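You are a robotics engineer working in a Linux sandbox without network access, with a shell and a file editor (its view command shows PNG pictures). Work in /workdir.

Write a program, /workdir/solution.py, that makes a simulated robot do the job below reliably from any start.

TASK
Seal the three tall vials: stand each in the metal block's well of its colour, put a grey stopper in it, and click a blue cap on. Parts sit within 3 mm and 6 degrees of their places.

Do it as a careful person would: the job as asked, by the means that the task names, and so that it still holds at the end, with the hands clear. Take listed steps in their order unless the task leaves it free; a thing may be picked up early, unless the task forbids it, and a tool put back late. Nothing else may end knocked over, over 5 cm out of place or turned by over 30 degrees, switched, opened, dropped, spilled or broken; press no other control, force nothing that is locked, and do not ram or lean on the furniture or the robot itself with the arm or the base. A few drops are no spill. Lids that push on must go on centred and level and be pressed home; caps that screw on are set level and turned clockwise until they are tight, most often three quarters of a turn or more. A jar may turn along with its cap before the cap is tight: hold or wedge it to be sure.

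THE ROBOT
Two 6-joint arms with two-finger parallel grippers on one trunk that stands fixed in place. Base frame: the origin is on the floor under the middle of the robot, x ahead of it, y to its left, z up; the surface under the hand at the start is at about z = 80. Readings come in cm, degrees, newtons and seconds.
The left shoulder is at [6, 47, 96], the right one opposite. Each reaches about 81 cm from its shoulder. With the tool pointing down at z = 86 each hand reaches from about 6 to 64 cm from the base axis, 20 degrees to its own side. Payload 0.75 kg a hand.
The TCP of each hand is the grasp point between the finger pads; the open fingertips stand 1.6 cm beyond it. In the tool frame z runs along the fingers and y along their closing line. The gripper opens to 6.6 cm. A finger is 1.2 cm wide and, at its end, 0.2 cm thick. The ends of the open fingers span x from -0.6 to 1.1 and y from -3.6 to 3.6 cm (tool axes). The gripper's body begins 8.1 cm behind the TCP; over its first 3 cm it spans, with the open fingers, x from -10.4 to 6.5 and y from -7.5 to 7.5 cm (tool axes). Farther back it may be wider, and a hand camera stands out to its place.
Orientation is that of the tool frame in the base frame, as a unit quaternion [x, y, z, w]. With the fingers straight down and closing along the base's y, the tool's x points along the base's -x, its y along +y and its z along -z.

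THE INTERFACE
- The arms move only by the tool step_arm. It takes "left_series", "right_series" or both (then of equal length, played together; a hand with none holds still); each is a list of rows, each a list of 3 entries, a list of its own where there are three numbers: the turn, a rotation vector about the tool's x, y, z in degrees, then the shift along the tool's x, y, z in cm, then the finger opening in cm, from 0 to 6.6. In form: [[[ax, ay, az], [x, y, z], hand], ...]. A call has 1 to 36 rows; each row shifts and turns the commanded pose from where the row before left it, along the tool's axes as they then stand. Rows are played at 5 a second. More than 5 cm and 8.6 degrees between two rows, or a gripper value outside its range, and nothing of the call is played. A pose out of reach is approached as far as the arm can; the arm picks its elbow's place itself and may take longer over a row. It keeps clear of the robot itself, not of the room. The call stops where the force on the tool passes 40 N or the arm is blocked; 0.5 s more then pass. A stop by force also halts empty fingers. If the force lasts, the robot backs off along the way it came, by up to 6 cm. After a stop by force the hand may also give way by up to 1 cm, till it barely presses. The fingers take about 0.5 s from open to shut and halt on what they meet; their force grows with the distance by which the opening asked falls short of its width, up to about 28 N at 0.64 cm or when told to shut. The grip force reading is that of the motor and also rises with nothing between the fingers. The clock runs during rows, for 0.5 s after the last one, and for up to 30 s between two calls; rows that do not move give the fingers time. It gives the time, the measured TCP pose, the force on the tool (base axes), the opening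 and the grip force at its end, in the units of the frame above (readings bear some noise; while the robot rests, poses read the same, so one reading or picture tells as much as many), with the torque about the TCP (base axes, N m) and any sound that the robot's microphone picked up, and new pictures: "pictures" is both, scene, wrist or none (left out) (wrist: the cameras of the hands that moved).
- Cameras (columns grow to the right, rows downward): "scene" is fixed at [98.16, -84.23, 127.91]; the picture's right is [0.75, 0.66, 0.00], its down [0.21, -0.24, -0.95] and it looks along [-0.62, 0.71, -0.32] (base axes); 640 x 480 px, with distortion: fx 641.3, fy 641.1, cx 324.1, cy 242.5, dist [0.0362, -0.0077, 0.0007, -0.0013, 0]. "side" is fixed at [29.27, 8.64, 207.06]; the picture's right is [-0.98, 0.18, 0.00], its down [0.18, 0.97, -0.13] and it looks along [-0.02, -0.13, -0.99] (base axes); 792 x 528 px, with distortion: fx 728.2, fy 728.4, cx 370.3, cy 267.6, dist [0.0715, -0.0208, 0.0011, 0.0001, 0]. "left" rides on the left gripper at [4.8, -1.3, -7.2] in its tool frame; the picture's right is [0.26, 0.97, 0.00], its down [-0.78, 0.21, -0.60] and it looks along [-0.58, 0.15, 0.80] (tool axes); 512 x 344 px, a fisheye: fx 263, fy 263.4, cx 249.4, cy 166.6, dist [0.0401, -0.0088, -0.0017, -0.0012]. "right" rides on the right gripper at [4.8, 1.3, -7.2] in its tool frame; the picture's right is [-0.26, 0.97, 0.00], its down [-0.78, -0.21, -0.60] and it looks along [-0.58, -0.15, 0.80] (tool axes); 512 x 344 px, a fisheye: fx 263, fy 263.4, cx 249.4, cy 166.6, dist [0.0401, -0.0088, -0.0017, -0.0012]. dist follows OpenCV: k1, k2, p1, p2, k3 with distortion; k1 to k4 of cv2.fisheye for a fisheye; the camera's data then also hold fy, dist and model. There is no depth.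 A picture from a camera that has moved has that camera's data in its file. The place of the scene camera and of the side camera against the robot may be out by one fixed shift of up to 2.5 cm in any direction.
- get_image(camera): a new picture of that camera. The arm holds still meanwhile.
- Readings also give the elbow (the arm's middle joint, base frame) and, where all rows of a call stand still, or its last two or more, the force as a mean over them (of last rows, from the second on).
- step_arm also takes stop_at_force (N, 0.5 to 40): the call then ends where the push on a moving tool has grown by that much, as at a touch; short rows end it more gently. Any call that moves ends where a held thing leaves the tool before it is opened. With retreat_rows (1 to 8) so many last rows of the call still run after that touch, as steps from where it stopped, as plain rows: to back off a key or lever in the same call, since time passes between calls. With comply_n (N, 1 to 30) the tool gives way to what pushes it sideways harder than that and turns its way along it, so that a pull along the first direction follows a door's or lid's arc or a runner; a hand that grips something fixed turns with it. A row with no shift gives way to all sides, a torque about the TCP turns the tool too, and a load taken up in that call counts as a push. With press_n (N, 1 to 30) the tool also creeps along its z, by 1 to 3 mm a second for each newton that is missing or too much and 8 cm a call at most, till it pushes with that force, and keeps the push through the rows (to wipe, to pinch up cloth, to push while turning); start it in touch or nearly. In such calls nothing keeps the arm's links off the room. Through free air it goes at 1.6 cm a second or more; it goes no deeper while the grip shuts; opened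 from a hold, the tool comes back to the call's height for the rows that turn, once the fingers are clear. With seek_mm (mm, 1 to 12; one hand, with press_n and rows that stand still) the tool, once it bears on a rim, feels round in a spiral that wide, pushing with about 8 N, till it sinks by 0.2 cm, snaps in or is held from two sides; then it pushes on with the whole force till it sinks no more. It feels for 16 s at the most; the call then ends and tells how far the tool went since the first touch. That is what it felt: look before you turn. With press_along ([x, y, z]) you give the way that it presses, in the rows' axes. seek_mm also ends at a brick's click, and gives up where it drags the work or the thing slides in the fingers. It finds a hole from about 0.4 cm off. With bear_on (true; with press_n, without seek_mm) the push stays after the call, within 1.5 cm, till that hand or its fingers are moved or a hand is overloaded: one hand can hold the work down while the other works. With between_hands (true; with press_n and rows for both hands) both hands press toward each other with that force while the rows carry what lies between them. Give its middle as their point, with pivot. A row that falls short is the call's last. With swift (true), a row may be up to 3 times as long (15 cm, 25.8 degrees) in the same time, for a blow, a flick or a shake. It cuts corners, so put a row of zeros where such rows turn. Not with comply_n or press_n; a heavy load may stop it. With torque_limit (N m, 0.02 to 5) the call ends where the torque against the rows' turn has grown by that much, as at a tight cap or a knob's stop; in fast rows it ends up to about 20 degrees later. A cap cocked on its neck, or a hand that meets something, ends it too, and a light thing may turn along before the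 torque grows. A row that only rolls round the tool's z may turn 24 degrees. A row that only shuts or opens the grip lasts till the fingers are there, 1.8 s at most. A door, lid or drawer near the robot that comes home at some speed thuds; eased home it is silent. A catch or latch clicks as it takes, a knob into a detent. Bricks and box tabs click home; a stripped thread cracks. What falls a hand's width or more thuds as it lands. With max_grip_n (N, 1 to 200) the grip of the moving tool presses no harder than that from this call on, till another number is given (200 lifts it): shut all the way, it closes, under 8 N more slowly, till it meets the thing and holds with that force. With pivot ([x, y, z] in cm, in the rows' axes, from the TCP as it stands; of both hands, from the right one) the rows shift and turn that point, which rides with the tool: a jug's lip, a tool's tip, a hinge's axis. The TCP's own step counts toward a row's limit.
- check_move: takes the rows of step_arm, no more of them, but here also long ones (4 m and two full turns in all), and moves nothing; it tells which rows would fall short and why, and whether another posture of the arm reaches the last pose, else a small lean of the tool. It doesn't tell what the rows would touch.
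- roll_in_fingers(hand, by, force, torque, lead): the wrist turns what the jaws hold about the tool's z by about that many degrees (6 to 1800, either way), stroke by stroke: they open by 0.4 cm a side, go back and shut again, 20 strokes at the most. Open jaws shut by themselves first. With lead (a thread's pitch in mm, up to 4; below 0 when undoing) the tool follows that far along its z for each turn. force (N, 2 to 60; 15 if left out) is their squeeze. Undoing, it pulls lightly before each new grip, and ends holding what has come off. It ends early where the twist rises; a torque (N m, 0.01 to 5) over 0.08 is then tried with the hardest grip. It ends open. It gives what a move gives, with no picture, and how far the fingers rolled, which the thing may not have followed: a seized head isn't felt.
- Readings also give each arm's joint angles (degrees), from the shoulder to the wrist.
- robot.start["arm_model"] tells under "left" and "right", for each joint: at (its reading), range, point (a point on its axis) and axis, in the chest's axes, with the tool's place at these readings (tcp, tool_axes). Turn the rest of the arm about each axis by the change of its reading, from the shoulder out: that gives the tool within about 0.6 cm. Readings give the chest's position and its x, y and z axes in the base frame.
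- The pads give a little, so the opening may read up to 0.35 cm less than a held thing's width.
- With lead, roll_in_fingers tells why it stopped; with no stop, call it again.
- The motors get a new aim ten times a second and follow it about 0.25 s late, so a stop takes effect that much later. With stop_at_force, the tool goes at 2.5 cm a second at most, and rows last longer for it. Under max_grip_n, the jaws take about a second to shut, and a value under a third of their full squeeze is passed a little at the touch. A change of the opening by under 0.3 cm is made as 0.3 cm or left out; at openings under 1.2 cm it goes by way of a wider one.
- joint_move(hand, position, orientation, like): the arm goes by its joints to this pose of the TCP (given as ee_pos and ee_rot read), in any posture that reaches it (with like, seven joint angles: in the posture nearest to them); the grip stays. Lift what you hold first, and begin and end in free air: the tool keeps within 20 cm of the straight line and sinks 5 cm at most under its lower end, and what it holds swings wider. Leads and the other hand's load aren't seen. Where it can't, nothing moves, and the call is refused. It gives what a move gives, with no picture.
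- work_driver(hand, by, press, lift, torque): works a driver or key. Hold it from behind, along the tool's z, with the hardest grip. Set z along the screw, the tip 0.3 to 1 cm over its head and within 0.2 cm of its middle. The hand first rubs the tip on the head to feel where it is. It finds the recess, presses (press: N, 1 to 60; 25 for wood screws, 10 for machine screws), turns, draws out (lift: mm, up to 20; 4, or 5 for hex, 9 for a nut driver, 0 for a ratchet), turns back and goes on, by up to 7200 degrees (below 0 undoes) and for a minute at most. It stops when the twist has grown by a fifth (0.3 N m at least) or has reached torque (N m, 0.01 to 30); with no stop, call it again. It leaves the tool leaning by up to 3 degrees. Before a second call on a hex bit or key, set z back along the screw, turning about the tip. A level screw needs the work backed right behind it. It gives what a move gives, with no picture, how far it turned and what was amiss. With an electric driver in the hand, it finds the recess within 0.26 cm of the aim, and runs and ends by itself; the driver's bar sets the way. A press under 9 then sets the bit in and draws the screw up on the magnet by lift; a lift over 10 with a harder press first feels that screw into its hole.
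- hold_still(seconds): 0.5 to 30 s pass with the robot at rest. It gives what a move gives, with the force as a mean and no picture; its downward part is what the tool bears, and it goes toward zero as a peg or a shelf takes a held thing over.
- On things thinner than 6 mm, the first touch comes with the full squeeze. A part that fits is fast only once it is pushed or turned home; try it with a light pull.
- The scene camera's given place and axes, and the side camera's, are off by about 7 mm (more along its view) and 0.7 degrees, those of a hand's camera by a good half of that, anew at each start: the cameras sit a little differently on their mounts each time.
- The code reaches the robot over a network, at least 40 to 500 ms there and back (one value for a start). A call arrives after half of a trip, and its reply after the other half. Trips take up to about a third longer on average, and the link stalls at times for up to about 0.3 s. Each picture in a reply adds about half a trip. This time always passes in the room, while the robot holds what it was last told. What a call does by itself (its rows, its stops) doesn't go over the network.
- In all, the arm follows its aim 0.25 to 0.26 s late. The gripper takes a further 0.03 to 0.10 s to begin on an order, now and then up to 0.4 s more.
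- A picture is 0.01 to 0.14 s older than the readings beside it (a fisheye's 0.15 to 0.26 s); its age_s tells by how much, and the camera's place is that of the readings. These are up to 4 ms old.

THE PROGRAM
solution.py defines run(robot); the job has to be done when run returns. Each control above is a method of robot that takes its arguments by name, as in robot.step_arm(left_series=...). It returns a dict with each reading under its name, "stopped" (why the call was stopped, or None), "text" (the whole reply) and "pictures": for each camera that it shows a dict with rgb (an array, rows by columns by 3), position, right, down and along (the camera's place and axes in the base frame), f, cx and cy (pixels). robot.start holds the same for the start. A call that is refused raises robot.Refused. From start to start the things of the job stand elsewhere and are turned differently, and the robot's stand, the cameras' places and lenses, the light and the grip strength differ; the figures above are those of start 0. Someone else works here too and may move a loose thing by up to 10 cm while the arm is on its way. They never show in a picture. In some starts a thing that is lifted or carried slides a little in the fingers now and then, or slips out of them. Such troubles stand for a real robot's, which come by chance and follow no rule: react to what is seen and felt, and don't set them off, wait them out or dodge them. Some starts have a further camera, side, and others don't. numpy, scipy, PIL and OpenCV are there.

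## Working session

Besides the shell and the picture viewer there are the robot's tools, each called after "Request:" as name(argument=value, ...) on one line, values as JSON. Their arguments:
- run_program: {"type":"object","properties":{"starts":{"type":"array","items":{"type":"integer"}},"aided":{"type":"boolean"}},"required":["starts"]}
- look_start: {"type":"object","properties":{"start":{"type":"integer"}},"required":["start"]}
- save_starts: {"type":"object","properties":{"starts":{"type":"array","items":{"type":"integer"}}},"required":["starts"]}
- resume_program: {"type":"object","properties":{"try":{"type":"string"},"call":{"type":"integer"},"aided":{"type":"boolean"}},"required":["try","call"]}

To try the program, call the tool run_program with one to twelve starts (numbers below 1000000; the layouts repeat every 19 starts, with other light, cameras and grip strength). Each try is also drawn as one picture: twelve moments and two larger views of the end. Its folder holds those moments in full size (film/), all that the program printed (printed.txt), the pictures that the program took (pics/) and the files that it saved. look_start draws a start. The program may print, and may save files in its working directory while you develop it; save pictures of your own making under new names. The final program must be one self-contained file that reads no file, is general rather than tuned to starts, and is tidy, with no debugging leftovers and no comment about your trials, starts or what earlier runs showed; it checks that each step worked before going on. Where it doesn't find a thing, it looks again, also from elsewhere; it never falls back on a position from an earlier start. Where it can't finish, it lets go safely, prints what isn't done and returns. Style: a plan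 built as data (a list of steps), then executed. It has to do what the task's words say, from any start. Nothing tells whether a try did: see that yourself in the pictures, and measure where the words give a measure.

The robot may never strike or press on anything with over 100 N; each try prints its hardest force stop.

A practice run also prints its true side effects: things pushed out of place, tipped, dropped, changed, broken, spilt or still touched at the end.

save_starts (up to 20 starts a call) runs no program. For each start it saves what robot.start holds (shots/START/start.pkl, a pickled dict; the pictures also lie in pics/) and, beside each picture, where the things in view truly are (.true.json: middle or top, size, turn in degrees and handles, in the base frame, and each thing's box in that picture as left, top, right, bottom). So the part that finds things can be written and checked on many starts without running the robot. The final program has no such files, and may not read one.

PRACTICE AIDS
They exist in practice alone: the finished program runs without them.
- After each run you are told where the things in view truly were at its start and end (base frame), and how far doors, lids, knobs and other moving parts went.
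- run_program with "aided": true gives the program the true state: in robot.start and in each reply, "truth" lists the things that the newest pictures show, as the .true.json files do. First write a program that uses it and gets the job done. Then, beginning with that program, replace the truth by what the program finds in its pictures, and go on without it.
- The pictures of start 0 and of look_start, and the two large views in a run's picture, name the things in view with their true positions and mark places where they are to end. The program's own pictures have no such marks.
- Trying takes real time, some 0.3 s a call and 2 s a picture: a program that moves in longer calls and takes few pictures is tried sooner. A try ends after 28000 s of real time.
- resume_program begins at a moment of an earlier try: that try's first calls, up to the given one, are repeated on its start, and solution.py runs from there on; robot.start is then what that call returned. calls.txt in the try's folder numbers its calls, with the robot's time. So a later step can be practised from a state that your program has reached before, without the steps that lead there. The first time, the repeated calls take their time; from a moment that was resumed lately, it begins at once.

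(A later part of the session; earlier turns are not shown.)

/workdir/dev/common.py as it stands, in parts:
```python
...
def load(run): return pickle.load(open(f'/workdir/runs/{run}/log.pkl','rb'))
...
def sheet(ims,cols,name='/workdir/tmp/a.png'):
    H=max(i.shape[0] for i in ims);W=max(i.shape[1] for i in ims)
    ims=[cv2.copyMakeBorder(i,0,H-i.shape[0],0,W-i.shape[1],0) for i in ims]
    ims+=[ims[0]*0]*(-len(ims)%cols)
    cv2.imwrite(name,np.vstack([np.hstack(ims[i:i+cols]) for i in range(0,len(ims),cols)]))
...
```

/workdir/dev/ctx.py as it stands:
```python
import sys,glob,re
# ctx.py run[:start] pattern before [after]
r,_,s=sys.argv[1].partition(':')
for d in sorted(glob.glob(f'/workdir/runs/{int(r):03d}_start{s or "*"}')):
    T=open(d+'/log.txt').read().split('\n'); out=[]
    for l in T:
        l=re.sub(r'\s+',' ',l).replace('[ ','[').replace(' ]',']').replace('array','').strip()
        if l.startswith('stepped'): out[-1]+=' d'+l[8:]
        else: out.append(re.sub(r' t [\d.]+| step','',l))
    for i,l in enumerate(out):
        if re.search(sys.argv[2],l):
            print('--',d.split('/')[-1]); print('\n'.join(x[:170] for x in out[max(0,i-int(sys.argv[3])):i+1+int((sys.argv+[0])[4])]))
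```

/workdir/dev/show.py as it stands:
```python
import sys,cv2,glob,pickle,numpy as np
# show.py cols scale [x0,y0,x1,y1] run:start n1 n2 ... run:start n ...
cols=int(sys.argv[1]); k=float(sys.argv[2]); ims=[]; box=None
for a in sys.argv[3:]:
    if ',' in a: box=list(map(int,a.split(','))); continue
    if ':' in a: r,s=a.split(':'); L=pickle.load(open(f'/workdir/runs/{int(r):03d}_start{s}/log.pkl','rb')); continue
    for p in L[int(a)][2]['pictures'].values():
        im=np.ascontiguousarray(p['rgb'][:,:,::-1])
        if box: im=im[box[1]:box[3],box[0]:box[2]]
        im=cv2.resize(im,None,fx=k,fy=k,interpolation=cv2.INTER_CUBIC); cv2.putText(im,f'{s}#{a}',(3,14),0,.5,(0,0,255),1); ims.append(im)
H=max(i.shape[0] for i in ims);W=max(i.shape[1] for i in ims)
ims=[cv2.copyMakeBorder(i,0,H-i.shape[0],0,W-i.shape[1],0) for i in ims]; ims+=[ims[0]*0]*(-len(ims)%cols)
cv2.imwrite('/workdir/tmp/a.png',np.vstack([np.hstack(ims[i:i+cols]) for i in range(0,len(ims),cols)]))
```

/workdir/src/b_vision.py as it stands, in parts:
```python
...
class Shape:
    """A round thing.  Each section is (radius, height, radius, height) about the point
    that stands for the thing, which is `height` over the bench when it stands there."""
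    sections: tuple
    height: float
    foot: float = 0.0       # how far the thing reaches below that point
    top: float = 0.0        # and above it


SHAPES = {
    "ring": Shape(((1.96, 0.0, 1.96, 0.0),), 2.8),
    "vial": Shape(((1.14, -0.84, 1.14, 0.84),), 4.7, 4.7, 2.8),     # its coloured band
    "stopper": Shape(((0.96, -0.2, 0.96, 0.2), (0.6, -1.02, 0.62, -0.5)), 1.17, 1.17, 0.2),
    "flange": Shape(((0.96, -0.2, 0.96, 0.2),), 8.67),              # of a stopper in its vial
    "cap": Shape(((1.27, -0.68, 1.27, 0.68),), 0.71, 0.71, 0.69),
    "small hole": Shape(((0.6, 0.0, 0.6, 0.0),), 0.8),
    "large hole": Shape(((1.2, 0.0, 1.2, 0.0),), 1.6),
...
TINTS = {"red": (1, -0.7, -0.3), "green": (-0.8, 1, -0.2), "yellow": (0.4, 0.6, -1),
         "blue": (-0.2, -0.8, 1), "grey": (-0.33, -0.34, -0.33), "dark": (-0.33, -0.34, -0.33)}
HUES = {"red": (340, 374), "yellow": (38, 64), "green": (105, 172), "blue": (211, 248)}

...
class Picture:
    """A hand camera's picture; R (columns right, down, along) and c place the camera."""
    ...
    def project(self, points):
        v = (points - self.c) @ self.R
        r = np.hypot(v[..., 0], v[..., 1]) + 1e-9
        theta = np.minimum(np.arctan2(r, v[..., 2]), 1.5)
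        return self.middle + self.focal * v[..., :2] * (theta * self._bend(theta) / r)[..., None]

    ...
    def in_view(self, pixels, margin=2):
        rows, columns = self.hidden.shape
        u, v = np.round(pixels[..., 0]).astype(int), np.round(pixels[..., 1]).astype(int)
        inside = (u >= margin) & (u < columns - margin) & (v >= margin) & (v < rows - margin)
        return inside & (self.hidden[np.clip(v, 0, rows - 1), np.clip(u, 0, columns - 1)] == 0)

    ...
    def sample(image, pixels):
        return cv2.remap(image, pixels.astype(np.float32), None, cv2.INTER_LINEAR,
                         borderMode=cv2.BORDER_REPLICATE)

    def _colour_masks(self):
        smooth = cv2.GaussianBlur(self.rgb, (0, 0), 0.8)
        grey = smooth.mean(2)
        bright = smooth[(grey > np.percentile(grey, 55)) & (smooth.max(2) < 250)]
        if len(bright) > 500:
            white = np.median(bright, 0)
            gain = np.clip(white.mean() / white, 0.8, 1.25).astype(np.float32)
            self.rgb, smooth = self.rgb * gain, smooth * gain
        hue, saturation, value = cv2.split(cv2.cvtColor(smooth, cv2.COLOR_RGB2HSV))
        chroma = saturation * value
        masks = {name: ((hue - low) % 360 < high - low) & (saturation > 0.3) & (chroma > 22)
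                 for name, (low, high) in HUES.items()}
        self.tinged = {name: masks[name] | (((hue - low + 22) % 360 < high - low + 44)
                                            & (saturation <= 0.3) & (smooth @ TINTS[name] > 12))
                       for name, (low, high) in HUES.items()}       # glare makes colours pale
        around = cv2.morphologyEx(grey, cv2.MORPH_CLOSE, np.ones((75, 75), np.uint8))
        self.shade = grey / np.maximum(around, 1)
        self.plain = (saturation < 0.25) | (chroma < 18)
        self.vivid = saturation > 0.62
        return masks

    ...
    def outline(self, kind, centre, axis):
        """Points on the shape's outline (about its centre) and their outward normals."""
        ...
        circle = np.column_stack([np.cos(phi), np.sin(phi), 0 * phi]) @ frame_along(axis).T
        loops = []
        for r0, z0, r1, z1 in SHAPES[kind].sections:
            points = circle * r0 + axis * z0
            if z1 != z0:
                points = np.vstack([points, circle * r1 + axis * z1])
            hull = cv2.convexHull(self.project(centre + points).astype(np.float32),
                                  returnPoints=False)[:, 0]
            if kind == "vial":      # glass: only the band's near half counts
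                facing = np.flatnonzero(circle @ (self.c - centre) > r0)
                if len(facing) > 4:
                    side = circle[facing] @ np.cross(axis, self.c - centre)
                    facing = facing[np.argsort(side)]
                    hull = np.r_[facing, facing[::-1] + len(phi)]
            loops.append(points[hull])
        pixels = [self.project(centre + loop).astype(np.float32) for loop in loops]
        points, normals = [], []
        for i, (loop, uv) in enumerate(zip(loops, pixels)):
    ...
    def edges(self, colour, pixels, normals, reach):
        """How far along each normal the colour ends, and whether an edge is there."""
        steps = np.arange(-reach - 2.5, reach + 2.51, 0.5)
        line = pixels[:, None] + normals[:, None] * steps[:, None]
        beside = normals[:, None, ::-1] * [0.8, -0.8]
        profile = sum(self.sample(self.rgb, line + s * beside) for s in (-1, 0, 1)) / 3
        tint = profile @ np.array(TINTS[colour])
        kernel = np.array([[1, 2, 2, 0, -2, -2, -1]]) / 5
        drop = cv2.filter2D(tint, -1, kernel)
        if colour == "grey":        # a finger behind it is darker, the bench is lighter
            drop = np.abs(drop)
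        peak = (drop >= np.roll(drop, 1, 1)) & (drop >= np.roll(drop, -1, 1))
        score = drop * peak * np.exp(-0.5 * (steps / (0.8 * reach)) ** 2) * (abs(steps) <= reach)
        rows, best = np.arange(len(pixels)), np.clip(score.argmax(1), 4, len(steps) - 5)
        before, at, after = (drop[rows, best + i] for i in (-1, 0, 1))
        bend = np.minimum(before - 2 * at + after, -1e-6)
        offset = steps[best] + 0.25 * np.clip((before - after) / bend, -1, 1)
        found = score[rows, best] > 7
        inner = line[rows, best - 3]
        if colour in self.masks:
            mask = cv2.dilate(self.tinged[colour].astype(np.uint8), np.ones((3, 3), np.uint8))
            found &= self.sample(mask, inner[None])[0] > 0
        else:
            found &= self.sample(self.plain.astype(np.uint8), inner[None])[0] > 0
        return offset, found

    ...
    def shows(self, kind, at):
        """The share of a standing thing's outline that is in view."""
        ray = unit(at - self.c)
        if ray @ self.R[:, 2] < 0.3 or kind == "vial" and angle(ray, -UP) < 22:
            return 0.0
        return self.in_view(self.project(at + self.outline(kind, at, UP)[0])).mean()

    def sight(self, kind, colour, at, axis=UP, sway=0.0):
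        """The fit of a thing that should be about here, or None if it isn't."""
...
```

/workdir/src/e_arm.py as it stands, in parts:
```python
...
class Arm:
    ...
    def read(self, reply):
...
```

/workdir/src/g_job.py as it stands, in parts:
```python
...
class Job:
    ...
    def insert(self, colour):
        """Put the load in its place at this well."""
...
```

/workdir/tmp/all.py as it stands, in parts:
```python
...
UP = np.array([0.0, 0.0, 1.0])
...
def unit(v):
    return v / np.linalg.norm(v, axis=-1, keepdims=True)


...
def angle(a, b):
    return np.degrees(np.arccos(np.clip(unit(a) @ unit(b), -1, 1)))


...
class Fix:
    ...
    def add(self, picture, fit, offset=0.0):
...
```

```bash
cd /workdir; free -g; nproc; for s in 30 33 36; do ls -la runs/020_start$s | head -12; tail -2 runs/020_start$s/calls.txt; tail -3 runs/020_start$s/log.txt | cut -c1-160; done; cat /sys/fs/cgroup/memory.max /sys/fs/cgroup/memory.peak /sys/fs/cgroup/memory.events 2>/dev/null; df -h /workdir | tail -1; du -sh runs
```

```text
               total        used        free      shared  buff/cache   available
Mem:               3           0           3           0           0           3
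Swap:              0           0           0
2
total 168
drwxr-xr-x  4 agent agent  4096 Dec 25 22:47 .
drwxr-xr-x 61 agent agent  4096 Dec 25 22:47 ..
drwxr-xr-x  2 agent agent 20480 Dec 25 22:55 .link
-rw-r--r--  1 agent agent 37003 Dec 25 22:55 log.txt
drwxr-xr-x  2 agent agent 12288 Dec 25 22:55 pics
-rw-r--r--  1 agent agent   150 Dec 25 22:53 printed.txt
-rw-r--r--  1 agent agent 75880 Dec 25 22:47 solution.py
#271 step l 5  [45.88, 22.65, 93.37] F [-9.5, 5.9, -1.9] w 1.7 32.9 t 537.2   
#272 step l 2 P [45.96, 22.63, 93.41] F [-9.2, 6.4, -1.0] w 1.7 33.2 t 538.6   
  load stopper [0.26 0.   1.19] seen [0.26 0.02 1.19] at [45.91 22.01 92.38] axis [ 0.02 -0.01  1.  ] w 1.7 at-true (array([ 0.31, -0.59,  0.01]), 1)
total 168
drwxr-xr-x  4 agent agent  4096 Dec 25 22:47 .
drwxr-xr-x 61 agent agent  4096 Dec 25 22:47 ..
drwxr-xr-x  2 agent agent 20480 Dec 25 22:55 .link
-rw-r--r--  1 agent agent 45563 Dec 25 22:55 log.txt
drwxr-xr-x  2 agent agent 12288 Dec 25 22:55 pics
-rw-r--r--  1 agent agent     0 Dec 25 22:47 printed.txt
-rw-r--r--  1 agent agent 75880 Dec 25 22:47 solution.py
#319 step r 3  [26.66, 8.15, 83.06] F [1.7, 1.1, 3.0] w 4.12 0.2 t 535.9   
  stepped [0.1  0.06 0.09]
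#320 step r 2 P [26.63, 8.14, 82.94] F [0.6, 0.4, 3.2] w 4.12 0.1 t 537.2   
total 1340
drwxr-xr-x  4 agent agent    4096 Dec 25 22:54 .
drwxr-xr-x 61 agent agent    4096 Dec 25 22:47 ..
-rw-r--r--  1 agent agent    4268 Jan  1  1970 calls.txt
drwxr-xr-x  2 agent agent    4096 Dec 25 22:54 film
-rw-r--r--  1 agent agent 1232674 Jan  1  1970 film.png
-rw-r--r--  1 agent agent   27340 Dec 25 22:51 log.txt
drwxr-xr-x  2 agent agent    4096 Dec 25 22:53 pics
-rw-r--r--  1 agent agent     125 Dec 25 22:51 printed.txt
-rw-r--r--  1 agent agent   75880 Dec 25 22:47 solution.py
210 387.2 s step_arm
211 388.2 s step_arm
  load vial [0.3  0.   1.94] seen [0.31 0.   1.91] at [34.52 10.22 95.41] axis [ 0.01 -0.01  1.  ] w 2.09 at-true (array([-0.18, -0.08, -0.14]), 0)
#210 step l 2  [33.26, 13.09, 97.05] F [6.4, -8.9, 0.1] w 2.09 33.4 t 387.2   
#211 step l 2 P [33.21, 13.14, 97.0] F [7.5, -9.2, 1.6] w 2.09 32.9 t 388.2   
/dev/vda        252G  5.4G   76G   7% /
4.0G	runstail: cannot open 'runs/020_start30/calls.txt' for reading: No such file or directory
tail: cannot open 'runs/020_start33/calls.txt' for reading: No such file or directory
```

```bash
cd /workdir && cat dev/shim.py; python3 dev/show.py 3 1.0 20:35 396 399 401 404 407 409
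```

```text
# development wrapper: logs every call, keeps replies
import pickle, time, numpy as np
np.set_printoptions(suppress=True,precision=2,linewidth=200)
def log(*a):
    with open('log.txt','a') as f: print(*a,file=f)
class Spy:
    def __init__(s,robot):
        s._r=robot; s.start=robot.start; s.Refused=robot.Refused; s.n=0; s.truth=robot.start.get('truth'); s.LOG=[('start',{},robot.start)]
    def __getattr__(s,name):
        f=getattr(s._r,name)
        def call(**kw):
            r=f(**kw); s.n+=1; s.LOG.append((name,kw,r))
            if r.get('truth'): s.truth=r['truth']
            h='left' if 'left_series' in kw or kw.get('hand')=='left' else 'right'
            lines=[l for l in r['text'].split('\n') if l and not l.split(':')[0] in r and 'joints allow' not in l and 'mean force' not in l]
            if h+'_ee_pos' in r: log(f'#{s.n}',name[:4],h[0],len(kw.get(h+'_series',[])),'P' if r.get('pictures') else '',r[h+'_ee_pos'],'F',r[h+'_contact_force'],'w',r[h+'_width'],r[h+'_grip_force'],'t',r['clock'],r['stopped'] or '',r.get('heard') or '',lines or '')
            return r
        return call
    def save(s): pickle.dump(s.LOG,open('log.pkl','wb'))
    def find(s,name,near=None):
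        T=[t for t in s.truth or [] if name in t['name']]
        if near is not None: T.sort(key=lambda t:np.linalg.norm(np.array(t['centre'][:2])-near[:2]))
        return T[0] if T else None
```

View /workdir/tmp/a.png

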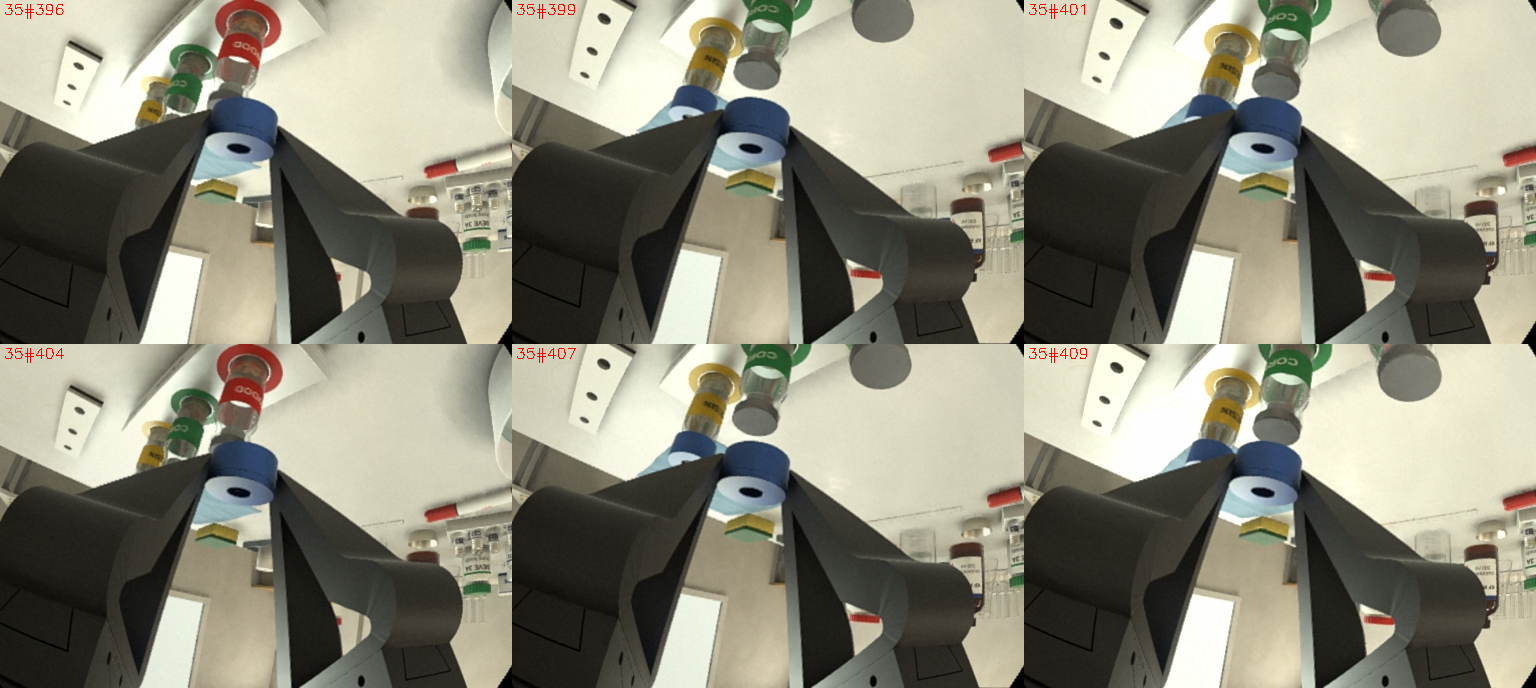

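```bash
cd /workdir && ls runs/020_start36/pics | tail -22; ls runs/020_start30/pics | sed -n '50,70p'; python3 dev/ctx.py 20:30 "TROUBLE" 22 0 | head -26
```

```text
221_left.json
221_left.png
223_left.json
223_left.png
225_left.json
225_left.png
229_right.json
229_right.png
232_left.json
232_left.png
234_left.json
234_left.png
236_left.json
236_left.png
241_right.json
241_right.png
243_right.json
243_right.png
246_left.json
246_left.png
249_left.json
249_left.png
055_right.png
058_right.json
058_right.png
060_right.json
060_right.png
063_right.json
063_right.png
066_right.json
066_right.png
069_right.json
069_right.png
071_right.json
071_right.png
074_right.json
074_right.png
078_left.json
078_left.png
081_left.json
081_left.png
084_left.json
084_left.png
-- 020_start30
#143 l 2 [44.01, 35.46, 85.64] F [1.2, -0.9, 2.3] w 3.81 0.1 d[-0.01 0.02 -0.04]
lowered [-0.01 0.04 -0.04] 2.3
settled [-0.01 0.04 -0.04]
#144 l 3 [43.99, 35.47, 85.62] F [0.4, -0.9, 2.9] w 2.11 32.9
#145 l 2 P [43.99, 35.48, 85.61] F [0.1, -1.2, 3.7] w 2.11 33.8
load vial [0.27 0. 1.] seen [0.35 -0.01 0.83] at [44.12 34.92 84.71] axis [0. 0.01 1.] w 2.11 at-true (([0.42, -0.48, 0.06]), 0)
#146 l 6 [44.06, 35.5, 89.21] F [-1.5, 0.8, -5.6] w 2.11 32.6 d[0.04 -0.05 0.08]
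#147 l 7 [44.16, 35.47, 96.95] F [0.5, 0.4, -4.8] w 2.11 32.9 d[0.08 -0.14 -0.18]
== insert yellow
= overlook left lean 0 twist -20 cost 1.2
#148 l 6 [44.72, 29.54, 96.99] F [-9.2, 4.9, -1.7] w 2.11 33.1
#149 l 2 P [44.78, 29.5, 97.01] F [-8.4, 4.8, -2.7] w 2.11 32.2
load vial [0.27 0. 0.98] seen [0.36 -0.02 0.79] at [44.81 28.89 96.14] axis [0.01 -0. 1.] w 2.11 at-true (([0.41, -0.61, 0.09]), 1)
#150 l 2 [44.76, 32.84, 96.6] F [9.1, -4.7, 1.0] w 2.11 33.0
#151 l 2 P [44.74, 32.83, 96.6] F [9.1, -5.0, 0.0] w 2.11 33.3
load vial [0.27 0. 0.98] seen [0.37 -0.02 0.79] at [44.83 32.23 95.72] axis [0.02 -0. 1.] w 2.11 at-true (([0.43, -0.57, 0.07]), 1)
#152 l 5 [35.65, 23.7, 96.88] F [7.8, -5.0, 0.5] w 2.11 33.2
#153 l 2 P [35.62, 23.72, 96.85] F [6.7, -4.4, 1.0] w 2.11 33.0
load vial [0.27 0. 0.98] seen [0.37 -0.02 0.78] at [35.42 23.11 95.93] axis [0.02 -0.01 1.] w 2.11 at-true (([0.32, -0.49, -0.02]), 1)
#154 l 11 [17.85, 50.42, 103.9] F [3.4, 1.1, 3.5] w 2.11 33.1
#155 r 19 [39.66, -1.43, 97.28] F [-7.1, -8.5, -1.8] w 6.59 0.2
#156 r 2 P [39.73, -1.36, 97.29] F [-7.6, -8.8, -1.1] w 6.59 0.1
!!! TROUBLE the block has been moved
-- 020_start30
#153 l 2 P [35.62, 23.72, 96.85] F [6.7, -4.4, 1.0] w 2.11 33.0Exception ignored on flushing sys.stdout:
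BrokenPipeError: [Errno 32] Broken pipe
```

```bash
cd /workdir && cat > dev/pics.py <<'E'
import sys,cv2,glob,numpy as np
# pics.py cols scale run:start k1 k2 ..  (k = index of the picture among the hand pictures of the try; negative from the end)
cols=int(sys.argv[1]); k=float(sys.argv[2]); ims=[]
for a in sys.argv[3:]:
    if ':' in a:
        r,s=a.split(':'); d=f'/workdir/runs/{int(r):03d}_start{s}'
        F=[f for f in sorted(glob.glob(d+'/pics/*.png')) if not f.split('/')[-1].startswith('000')]
        N=[int(l.split()[0][1:]) for l in open(d+'/log.txt') if l.startswith('#') and ' P ' in l]; continue
    im=cv2.resize(cv2.imread(F[N.index(int(a))]),None,fx=k,fy=k,interpolation=cv2.INTER_CUBIC); cv2.putText(im,f'{s}#{a}',(3,14),0,.5,(0,0,255),1); ims.append(im)
ims+=[ims[0]*0]*(-len(ims)%cols)
cv2.imwrite('/workdir/tmp/a.png',np.vstack([np.hstack(ims[i:i+cols]) for i in range(0,len(ims),cols)]))
E
python3 dev/pics.py 3 1.0 20:30 149 151 153 20:36 186 188 190
```

```text
(no output)
```

View /workdir/tmp/a.png

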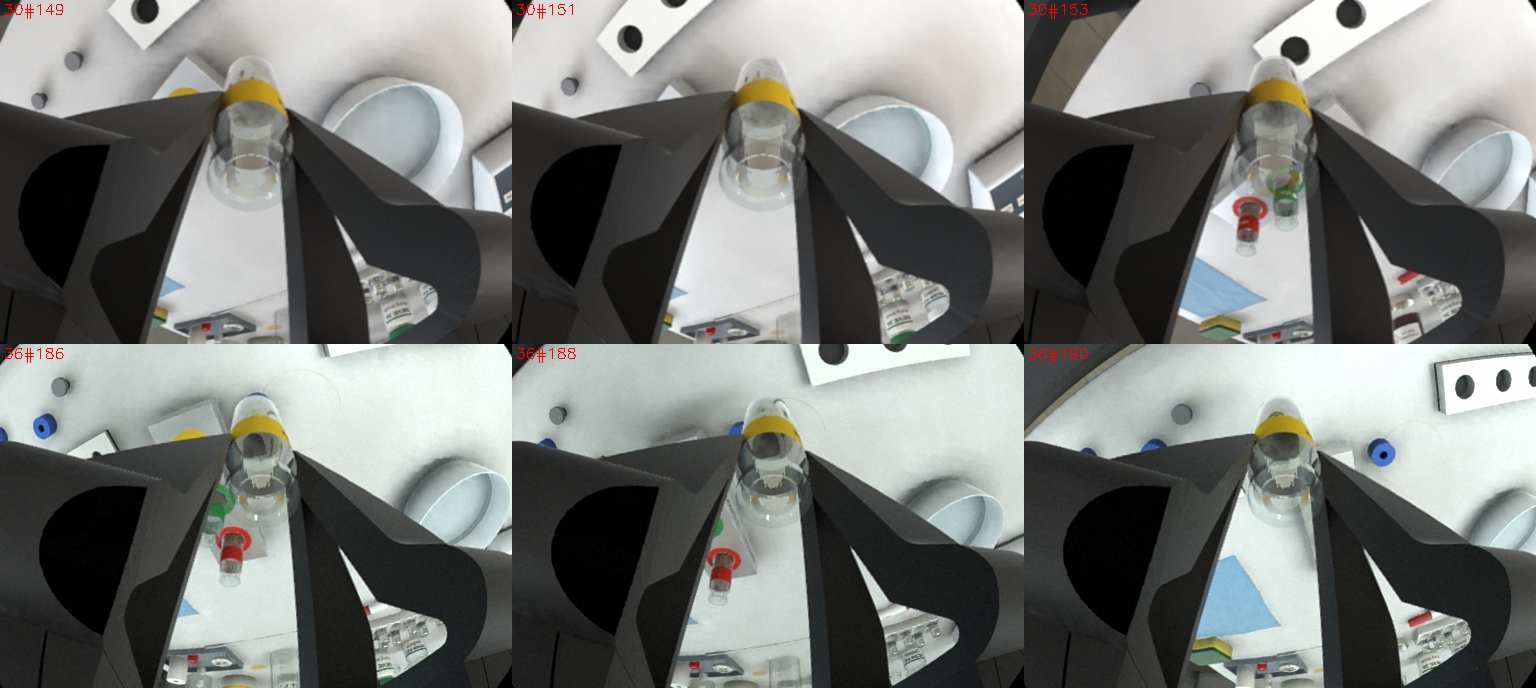

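```bash
cd /workdir && cp -r src src_v2 && cat dev/common.py && python3 - <<'E'
import re
p='src/b_vision.py'; s=open(p).read()
s=s.replace('''    top: float = 0.0        # and above it

''','''    top: float = 0.0        # and above it
    wall: bool = False      # whether only the near half of its wall is to be fitted

''')
s=s.replace('''Shape(((1.14, -0.84, 1.14, 0.84),), 4.7, 4.7, 2.8),     # its coloured band''','''Shape(((1.14, -0.84, 1.14, 0.84),), 4.7, 4.7, 2.8, True),   # its coloured band''')
s=s.replace('''8.67),              # of a stopper in its vial''','''8.67),                  # of a seated stopper''')
s=s.replace('''    "small hole": Shape''','''    "glossy cap": Shape(((1.27, -0.68, 1.27, 0.68),), 0.71, 0.71, 0.69, True),  # its top in glare
    "small hole": Shape''')
s=s.replace('''            if kind == "vial":      # glass: only the band's near half counts
''','''            if SHAPES[kind].wall:
''')
s=s.replace('''kind == "vial" and angle(ray, -UP) < 22''','''SHAPES[kind].wall and angle(ray, -UP) < 22''')
open(p,'w').write(s)
E
cat > dev/capeval.py <<'E'
import sys,glob,pickle,numpy as np
sys.path.insert(0,'/workdir/dev')
exec(''.join(open(f).read() for f in sorted(glob.glob('/workdir/src/*.py'))))
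np.set_printoptions(suppress=True,precision=2,linewidth=200)
D=[];n=0
for d in sorted(sum([glob.glob(f'/workdir/runs/{int(a):03d}_*') for a in sys.argv[1:]],[])):
    try: S=pickle.load(open(d+'/sights.pkl','rb')); L=pickle.load(open(d+'/log.pkl','rb'))
    except Exception: continue
    done=set()
    for s in S:
        if s['kind']!='cap' or s['n'] in done: continue
        pic=Picture(list(L[s['n']][2]['pictures'].values())[0]); pic.c,pic.R=s['c'],s['R']; pic.hidden=np.unpackbits(s['hidden']).reshape(pic.hidden.shape)
        a=pic.sight('cap','blue',s['at'],s['axis']); b=pic.sight('glossy cap','blue',s['at'],s['axis']); n+=1
        ray=unit(s['at']-pic.c); dist=np.linalg.norm(s['at']-pic.c)
        if a and b:
            o=b.centre-a.centre; D.append((a.agreement,b.agreement,o@ray,np.linalg.norm(np.cross(o,ray)),dist))
        if not a or a.agreement<.66: print(d[-11:],s['n'],'%.0f'%dist,'hull',a and (round(a.agreement,2),a.centre-s['at']),'wall',b and (round(b.agreement,2),b.centre-s['at'])); done.add(s['n'])
D=np.array(D); print(n,len(D)); 
for lo,hi in((0,.7),(.7,.85),(.85,1.01)):
    m=(D[:,1]>=lo)&(D[:,1]<hi); print(lo,m.sum(),D[m].mean(0),D[m].std(0))
E
python3 dev/capeval.py 19 20
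```

```text
import sys, glob, pickle, os
def source(upto='z'):
    return ''.join(open(f).read() for f in sorted(glob.glob('/workdir/src/*.py')) if os.path.basename(f)[0]<=upto)
exec(compile(source(),'/workdir/tmp/all.py','exec')); open('/workdir/tmp/all.py','w').write(source())
np.set_printoptions(suppress=True,precision=2,linewidth=200)
def load(run): return pickle.load(open(f'/workdir/runs/{run}/log.pkl','rb'))
def draw(pic,fits,k=3,crop=None):
    im=cv2.resize(np.clip(pic.rgb,0,255).astype(np.uint8)[:,:,::-1],None,fx=k,fy=k,interpolation=cv2.INTER_CUBIC).copy()
    for f in fits:
        p,n=pic.outline(f.kind,f.centre,f.axis); uv=(pic.project(f.centre+p)+.5)*k-.5
        for u in uv: cv2.circle(im,(int(round(u[0])),int(round(u[1]))),1,(255,0,255),-1)
        u=uv.min(0); cv2.putText(im,f'{f.kind[:2]}{f.support:.2f}/{f.agreement:.2f}',(int(u[0]),int(u[1])-3),0,.4,(0,90,255),1)
    return im
def sheet(ims,cols,name='/workdir/tmp/a.png'):
    H=max(i.shape[0] for i in ims);W=max(i.shape[1] for i in ims)
    ims=[cv2.copyMakeBorder(i,0,H-i.shape[0],0,W-i.shape[1],0) for i in ims]
    ims+=[ims[0]*0]*(-len(ims)%cols)
    cv2.imwrite(name,np.vstack([np.hstack(ims[i:i+cols]) for i in range(0,len(ims),cols)]))
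class Replay:
    """Feeds logged replies back, whatever is asked."""
    class Refused(Exception): pass
    class End(BaseException): pass
    def __init__(s,run,upto=None): s.L=load(run)[:upto]; s.start=s.L[0][2]; s.n=0
    def __getattr__(s,name):
        def call(**kw):
            s.n+=1
            if s.n>=len(s.L): raise Replay.End()
            assert s.L[s.n][0]==name,(s.n,name,s.L[s.n][0])
            return s.L[s.n][2]
        return call
def views(run,S=None,upto=None):
    """Arms and the views of all picture calls of a run."""
    L=load(run)[:upto]; S=S or Survey()
    class Rb: start=L[0][2]
    A={h:Arm(Rb,h,S) for h in HANDS}; done=set()
    def gen():
        for n,(name,kw,r) in enumerate(L):
            for h in HANDS:
                if n and h+'_series' in kw and h in r.get('pictures',{}):
                    a=A[h]; a.play=lambda *x,**k:a.read(r)
                    if h not in done:
                        if a.find_fingers(): done.add(h)
                        continue
                    yield n,a,a.look()
    return L,S,A,gen()
020_start31 303 10 hull (np.float64(0.65), array([ 0.02, -0.01,  0.03])) wall None
020_start31 310 10 hull (np.float64(0.64), array([ 0.02, -0.03, -0.05])) wall (np.float64(0.58), array([ 0.03, -0.05, -0.08]))
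020_start35 387 10 hull (np.float64(0.64), array([0.02, 0.05, 0.03])) wall None
020_start35 392 10 hull (np.float64(0.61), array([ 0.02, -0.  ,  0.02])) wall None
020_start35 396 10 hull (np.float64(0.66), array([-0.07,  0.01,  0.03])) wall (np.float64(0.68), array([ 0.05, -0.14, -0.11]))
020_start35 399 10 hull None wall (np.float64(0.59), array([ 0.31, -0.3 , -0.26]))
020_start35 401 10 hull None wall None
020_start35 404 10 hull (np.float64(0.59), array([-0.03, -0.08, -0.08])) wall (np.float64(0.62), array([ 0.08, -0.23, -0.21]))
020_start35 407 10 hull None wall (np.float64(0.58), array([ 0.32, -0.33, -0.29]))
020_start35 409 10 hull None wall None
020_start35 441 10 hull (np.float64(0.56), array([-0.13,  0.06,  0.07])) wall (np.float64(0.63), array([ 0.04, -0.13, -0.11]))
020_start35 444 10 hull (np.float64(0.63), array([ 0.14, -0.11, -0.08])) wall (np.float64(0.58), array([ 0.28, -0.29, -0.26]))
020_start35 446 10 hull None wall (np.float64(0.58), array([ 0.07, -0.11, -0.15]))
020_start35 492 10 hull None wall None
020_start35 495 10 hull (np.float64(0.66), array([-0.01, -0.01,  0.03])) wall None
020_start35 497 10 hull None wall None
020_start35 500 10 hull None wall None
020_start35 503 10 hull (np.float64(0.57), array([ 0.02, -0.02, -0.03])) wall None
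020_start35 505 10 hull None wall None
020_start35 537 10 hull None wall None
020_start35 542 10 hull None wall None
020_start38 340 12 hull None wall None
440 237
0 226 [ 0.97  0.59  0.05  0.01 11.47] [0.08 0.03 0.11 0.01 3.6 ]
0.7 11 [ 0.97  0.74 -0.14  0.02 10.08] [0.04 0.03 0.1  0.02 0.22]
0.85 0 [nan nan nan nan nan] [nan nan nan nan nan]/workdir/dev/capeval.py:20: RuntimeWarning: Mean of empty slice.
  m=(D[:,1]>=lo)&(D[:,1]<hi); print(lo,m.sum(),D[m].mean(0),D[m].std(0))
numpy/_core/_methods.py:136: RuntimeWarning: invalid value encountered in divide
  ret = um.true_divide(
numpy/_core/_methods.py:222: RuntimeWarning: Degrees of freedom <= 0 for slice
  ret = _var(a, axis=axis, dtype=dtype, out=out, ddof=ddof,
numpy/_core/_methods.py:180: RuntimeWarning: invalid value encountered in divide
  arrmean = um.true_divide(arrmean, div, out=arrmean,
numpy/_core/_methods.py:211: RuntimeWarning: invalid value encountered in divide
  ret = um.true_divide(
```

```bash
cd /workdir && cat > dev/zoomfit.py <<'E'
from common import *
# zoomfit.py kind run:start n ...  -> outline at the expected place; green = edge found
kind=sys.argv[1]; ims=[]
for a in sys.argv[2:]:
    if ':' in a:
        r,s=a.split(':'); d=f'/workdir/runs/{int(r):03d}_start{s}'; S=pickle.load(open(d+'/sights.pkl','rb')); L=pickle.load(open(d+'/log.pkl','rb')); continue
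    s=[s for s in S if s['n']==int(a) and s['kind']==kind][0]
    pic=Picture(list(L[s['n']][2]['pictures'].values())[0]); pic.c,pic.R=s['c'],s['R']; pic.hidden=np.unpackbits(s['hidden']).reshape(pic.hidden.shape)
    fit=pic.sight(kind,s['colour'],s['at'],s['axis']) or pic.fit(kind,s['colour'],s['at'],s['axis'],3.0); at=fit.centre if fit else s['at']
    P,N=pic.outline(kind,at,s['axis']); uv=pic.project(at+P); off,found=pic.edges(s['colour'],uv,N,2.0); vis=pic.in_view(uv)
    k=4; u0=np.clip((uv.mean(0)-50).astype(int),0,[412,244])
    im=cv2.resize(np.clip(pic.rgb,0,255).astype(np.uint8)[u0[1]:u0[1]+100,u0[0]:u0[0]+100,::-1],None,fx=k,fy=k,interpolation=cv2.INTER_CUBIC).copy()
    for u,o,f,v in zip((uv-u0+.5)*k-.5,off,found,vis): cv2.circle(im,tuple(np.round(u).astype(int)),2,(128,128,128) if not v else (0,255,0) if f and abs(o)<.9 else (0,255,255) if f else (0,0,255),-1)
    cv2.putText(im,f'{a} {fit and round(fit.agreement,2)}',(3,14),0,.5,(0,0,255),1); ims.append(im); print(a,fit and fit.centre-s['at'])
sheet(ims,4)
E
cd dev && python3 zoomfit.py cap 20:35 387 392 396 401 492 497 20:31 303 20:38 340
```

```text
387 [0.02 0.05 0.03]
392 [ 0.02 -0.    0.02]
396 [-0.07  0.01  0.03]
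401 [ 0.24 -0.35 -0.32]
492 [-0.18  0.09  0.1 ]
497 [ 0.26 -0.34 -0.36]
303 [ 0.02 -0.01  0.03]
340 None
```

View /workdir/tmp/a.png

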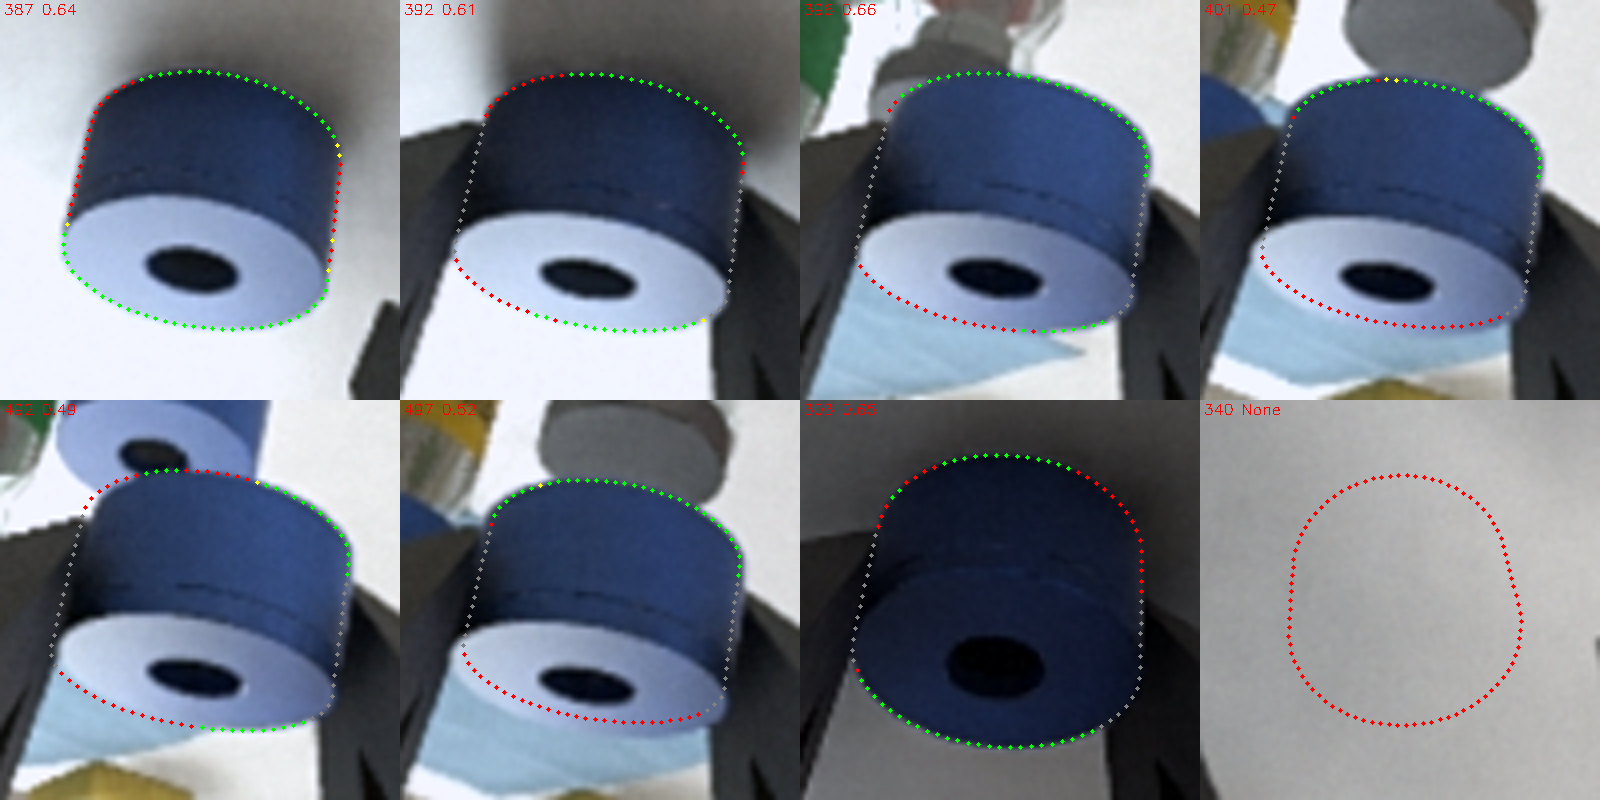

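```bash
cd /workdir && cp src_v2/b_vision.py src/b_vision.py && cat > dev/capeval.py <<'E'
from common import *
old_edges=Picture.edges
MODE=[0]
def edges(self, colour, pixels, normals, reach):
    if MODE[0]==0 or colour!='blue': return old_edges(self,colour,pixels,normals,reach)
    steps = np.arange(-reach - 2.5, reach + 2.51, 0.5)
    line = pixels[:, None] + normals[:, None] * steps[:, None]
    beside = normals[:, None, ::-1] * [0.8, -0.8]
    profile = sum(self.sample(self.rgb, line + s * beside) for s in (-1, 0, 1)) / 3
    change = cv2.filter2D(profile, -1, np.array([[1, 2, 2, 0, -2, -2, -1]]) / 5)
    drop = change @ TINTS[colour]
    if MODE[0]==1: drop=np.maximum(drop,0.3*np.linalg.norm(change,axis=2))
    if MODE[0]==2: drop=np.maximum(drop,0)+0.25*np.linalg.norm(change,axis=2)
    if MODE[0]==3: drop=0.5*np.linalg.norm(change,axis=2)
    peak = (drop >= np.roll(drop, 1, 1)) & (drop >= np.roll(drop, -1, 1))
    score = drop * peak * np.exp(-0.5 * (steps / (0.8 * reach)) ** 2) * (abs(steps) <= reach)
    rows, best = np.arange(len(pixels)), np.clip(score.argmax(1), 4, len(steps) - 5)
    before, at, after = (drop[rows, best + i] for i in (-1, 0, 1))
    bend = np.minimum(before - 2 * at + after, -1e-6)
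    offset = steps[best] + 0.25 * np.clip((before - after) / bend, -1, 1)
    found = score[rows, best] > 7
    inner = self.sample(self.rgb,(pixels+normals*(offset[:,None]-2.5))[None])[0]
    found &= inner[:,2]-inner[:,:2].max(1)>4
    return offset, found
Picture.edges=edges
D=[];n=0
for d in sorted(sum([glob.glob(f'/workdir/runs/{int(a):03d}_*') for a in sys.argv[1:]],[])):
    try: S=pickle.load(open(d+'/sights.pkl','rb')); L=pickle.load(open(d+'/log.pkl','rb'))
    except Exception: continue
    done=set()
    for s in S:
        if s['kind']!='cap' or s['n'] in done: continue
        pic=Picture(list(L[s['n']][2]['pictures'].values())[0]); pic.c,pic.R=s['c'],s['R']; pic.hidden=np.unpackbits(s['hidden']).reshape(pic.hidden.shape)
        F=[]
        for MODE[0] in range(4): F.append(pic.sight('cap','blue',s['at'],s['axis']))
        ray=unit(s['at']-pic.c); dist=np.linalg.norm(s['at']-pic.c); n+=1
        if all(F) and F[0].agreement>.85 and dist<12: D.append([(f.agreement,f.scatter,(f.centre-F[0].centre)@ray,(f.centre-s['at'])@ray,np.linalg.norm(np.cross(f.centre-F[0].centre,ray))) for f in F])
        if not all(F) or min(f.agreement for f in F)<.66: print(d[-11:],s['n'],'%.0f'%dist,*[f and '%.2f %+.2f|'%(f.agreement,(f.centre-s['at'])@ray) for f in F]); done.add(s['n'])
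D=np.array(D); print(n,len(D)); np.set_printoptions(precision=3); print(D.mean(0)); print(D.std(0))
E
cd dev && python3 capeval.py 19 20
```

```text
020_start31 303 10 0.65 -0.00| 0.90 -0.04| 1.00 -0.04| 0.89 -0.05|
020_start31 310 10 0.64 +0.05| 1.00 -0.06| 1.00 -0.05| 1.00 -0.06|
020_start35 387 10 0.64 -0.04| 1.00 -0.12| 1.00 -0.11| 1.00 -0.13|
020_start35 392 10 0.61 +0.00| 1.00 -0.07| 1.00 -0.06| 1.00 -0.08|
020_start35 396 10 0.66 -0.05| 0.90 -0.13| 0.93 -0.11| 0.92 -0.12|
020_start35 399 10 None 0.83 -0.07| 0.90 -0.07| 0.83 -0.06|
020_start35 401 10 None 0.87 +0.04| 0.98 +0.04| 0.90 +0.03|
020_start35 404 10 0.59 +0.07| 0.87 +0.03| 0.92 +0.04| 0.95 +0.04|
020_start35 407 10 None 0.85 -0.05| 0.98 -0.05| 0.87 -0.05|
020_start35 409 10 None 0.85 -0.03| 0.98 -0.03| 0.88 -0.04|
020_start35 441 10 0.56 -0.15| 0.85 -0.15| 0.82 -0.15| 0.92 -0.16|
020_start35 444 10 0.63 +0.19| 0.89 -0.02| 1.00 -0.01| 0.95 -0.02|
020_start35 446 10 None 0.85 -0.21| 0.95 -0.21| 0.90 -0.21|
020_start35 492 10 None 0.85 -0.13| 0.95 -0.14| 0.92 -0.13|
020_start35 495 10 0.66 -0.01| 0.95 -0.14| 0.98 -0.14| 0.97 -0.14|
020_start35 497 10 None 0.84 -0.11| 0.91 -0.10| 0.90 -0.11|
020_start35 500 10 None 0.76 -0.12| 0.81 -0.11| 0.81 -0.11|
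020_start35 503 10 0.57 +0.03| 0.95 -0.12| 0.95 -0.11| 0.97 -0.12|
020_start35 505 10 None 0.88 -0.15| 1.00 -0.15| 0.91 -0.16|
020_start35 537 10 None 0.85 -0.14| 0.88 -0.14| 0.90 -0.14|
020_start35 542 10 None 0.90 -0.09| 1.00 -0.09| 0.90 -0.09|
020_start38 340 12 None None None None
440 316
[[ 0.977  0.192  0.    -0.01   0.   ]
 [ 0.989  0.156 -0.025 -0.035  0.004]
 [ 0.991  0.157 -0.019 -0.029  0.004]
 [ 0.978  0.176 -0.024 -0.035  0.005]]
[[0.034 0.049 0.    0.05  0.   ]
 [0.02  0.04  0.021 0.053 0.003]
 [0.019 0.042 0.018 0.053 0.003]
 [0.027 0.044 0.023 0.054 0.004]]
```

```bash
cd /workdir && python3 - <<'E'
p='src/b_vision.py'; s=open(p).read()
old=s[s.index('        masks = {name: ((hue'):s.index('        around = cv2')]
new='''        strong = (saturation > 0.3) & (chroma > 22)
        masks, self.tinged = {}, {}         # glare and shadow leave only a tinge of a colour
        for name, (low, high) in HUES.items():
            masks[name] = strong & ((hue - low) % 360 < high - low)
            faint = ~strong & ((hue - low + 22) % 360 < high - low + 44)
            tinged = masks[name] | faint & (smooth @ TINTS[name] > (6 if name == "blue" else 12))
            self.tinged[name] = cv2.dilate(tinged.astype(np.uint8), np.ones((3, 3), np.uint8))
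'''
s=s.replace(old,new)
old=s[s.index('        tint = profile @'):s.index('        peak = (drop')]
new='''        change = cv2.filter2D(profile, -1, np.array([[1, 2, 2, 0, -2, -2, -1]]) / 5)
        drop = change @ TINTS[colour]
        if colour == "grey":        # a finger behind it is darker, the bench is lighter
            drop = np.abs(drop)
        elif colour in MIX:
            drop = np.maximum(drop, 0) + 0.25 * np.linalg.norm(change, axis=2)
'''
s=s.replace(old,new)
old=s[s.index('        found = score[rows, best] > 7'):s.index('        return offset, found')]
new='''        inside = self.tinged.get(colour, self.plain).astype(np.uint8)
        found = (score[rows, best] > 7) & (self.sample(inside, line[rows, best - 3][None])[0] > 0)
'''
s=s.replace(old,new).replace('HUES = {','MIX=HUES = {')
open(p,'w').write(s)
E
cat > dev/sighteval.py <<'E'
from common import *
import importlib.util,types
O={}; exec(''.join(open(f).read() for f in sorted(glob.glob('/workdir/src_v2/*.py'))),O)
D={};n=0
for d in sorted(sum([glob.glob(f'/workdir/runs/{int(a):03d}_*') for a in sys.argv[1:]],[])):
    try: S=pickle.load(open(d+'/sights.pkl','rb')); L=pickle.load(open(d+'/log.pkl','rb'))
    except Exception: continue
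    last=None
    for s in S:
        if s['kind'] in('stopper','flange'): continue
        if last!=s['n']: P=[C(list(L[s['n']][2]['pictures'].values())[0]) for C in(O['Picture'],Picture)]; last=s['n']
        F=[]
        for pic in P:
            pic.c,pic.R=s['c'],s['R']; pic.hidden=np.unpackbits(s['hidden']).reshape(pic.hidden.shape); F.append(pic.sight(s['kind'],s['colour'],s['at'],s['axis']))
        ray=unit(s['at']-pic.c); dist=np.linalg.norm(s['at']-pic.c)
        D.setdefault((s['kind'],s['colour']),[]).append([(f.agreement,f.scatter,(f.centre-s['at'])@ray,np.linalg.norm(np.cross(f.centre-s['at'],ray))) if f else [np.nan]*4 for f in F])
np.set_printoptions(precision=3)
for k,v in sorted(D.items()):
    v=np.array(v); ok=~np.isnan(v[:,:,0]); b=ok.all(1); print(k,len(v),ok.sum(0),b.sum()); print('   mean',*v[b].mean(0),'std',v[b].std(0)[:,2])
E
cd dev && time python3 sighteval.py 19 20
```

```text
('cap', 'blue') 461 [429 450] 429
   mean [0.947 0.204 0.034 0.027] [ 0.988  0.161 -0.01   0.026] std [0.157 0.099]
('ring', 'green') 203 [192 199] 192
   mean [ 0.85   0.145 -0.09   0.044] [ 0.882  0.126 -0.14   0.044] std [0.08  0.069]
('ring', 'red') 187 [184 183] 183
   mean [ 0.885  0.137 -0.118  0.042] [ 0.904  0.135 -0.12   0.042] std [0.081 0.08 ]
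('ring', 'yellow') 187 [180 180] 180
   mean [ 0.909  0.134 -0.111  0.042] [ 0.921  0.137 -0.117  0.042] std [0.076 0.073]
('vial', 'green') 289 [283 286] 283
   mean [ 0.74   0.316 -0.127  0.053] [ 0.804  0.314 -0.149  0.053] std [0.164 0.149]
('vial', 'red') 272 [271 272] 271
   mean [ 0.771  0.317 -0.17   0.054] [ 0.83   0.312 -0.136  0.051] std [0.186 0.168]
('vial', 'yellow') 284 [281 281] 281
   mean [ 0.795  0.302 -0.117  0.051] [ 0.867  0.301 -0.097  0.051] std [0.168 0.151]
real	2m20.605s
user	2m20.459s
sys	0m0.918s
```

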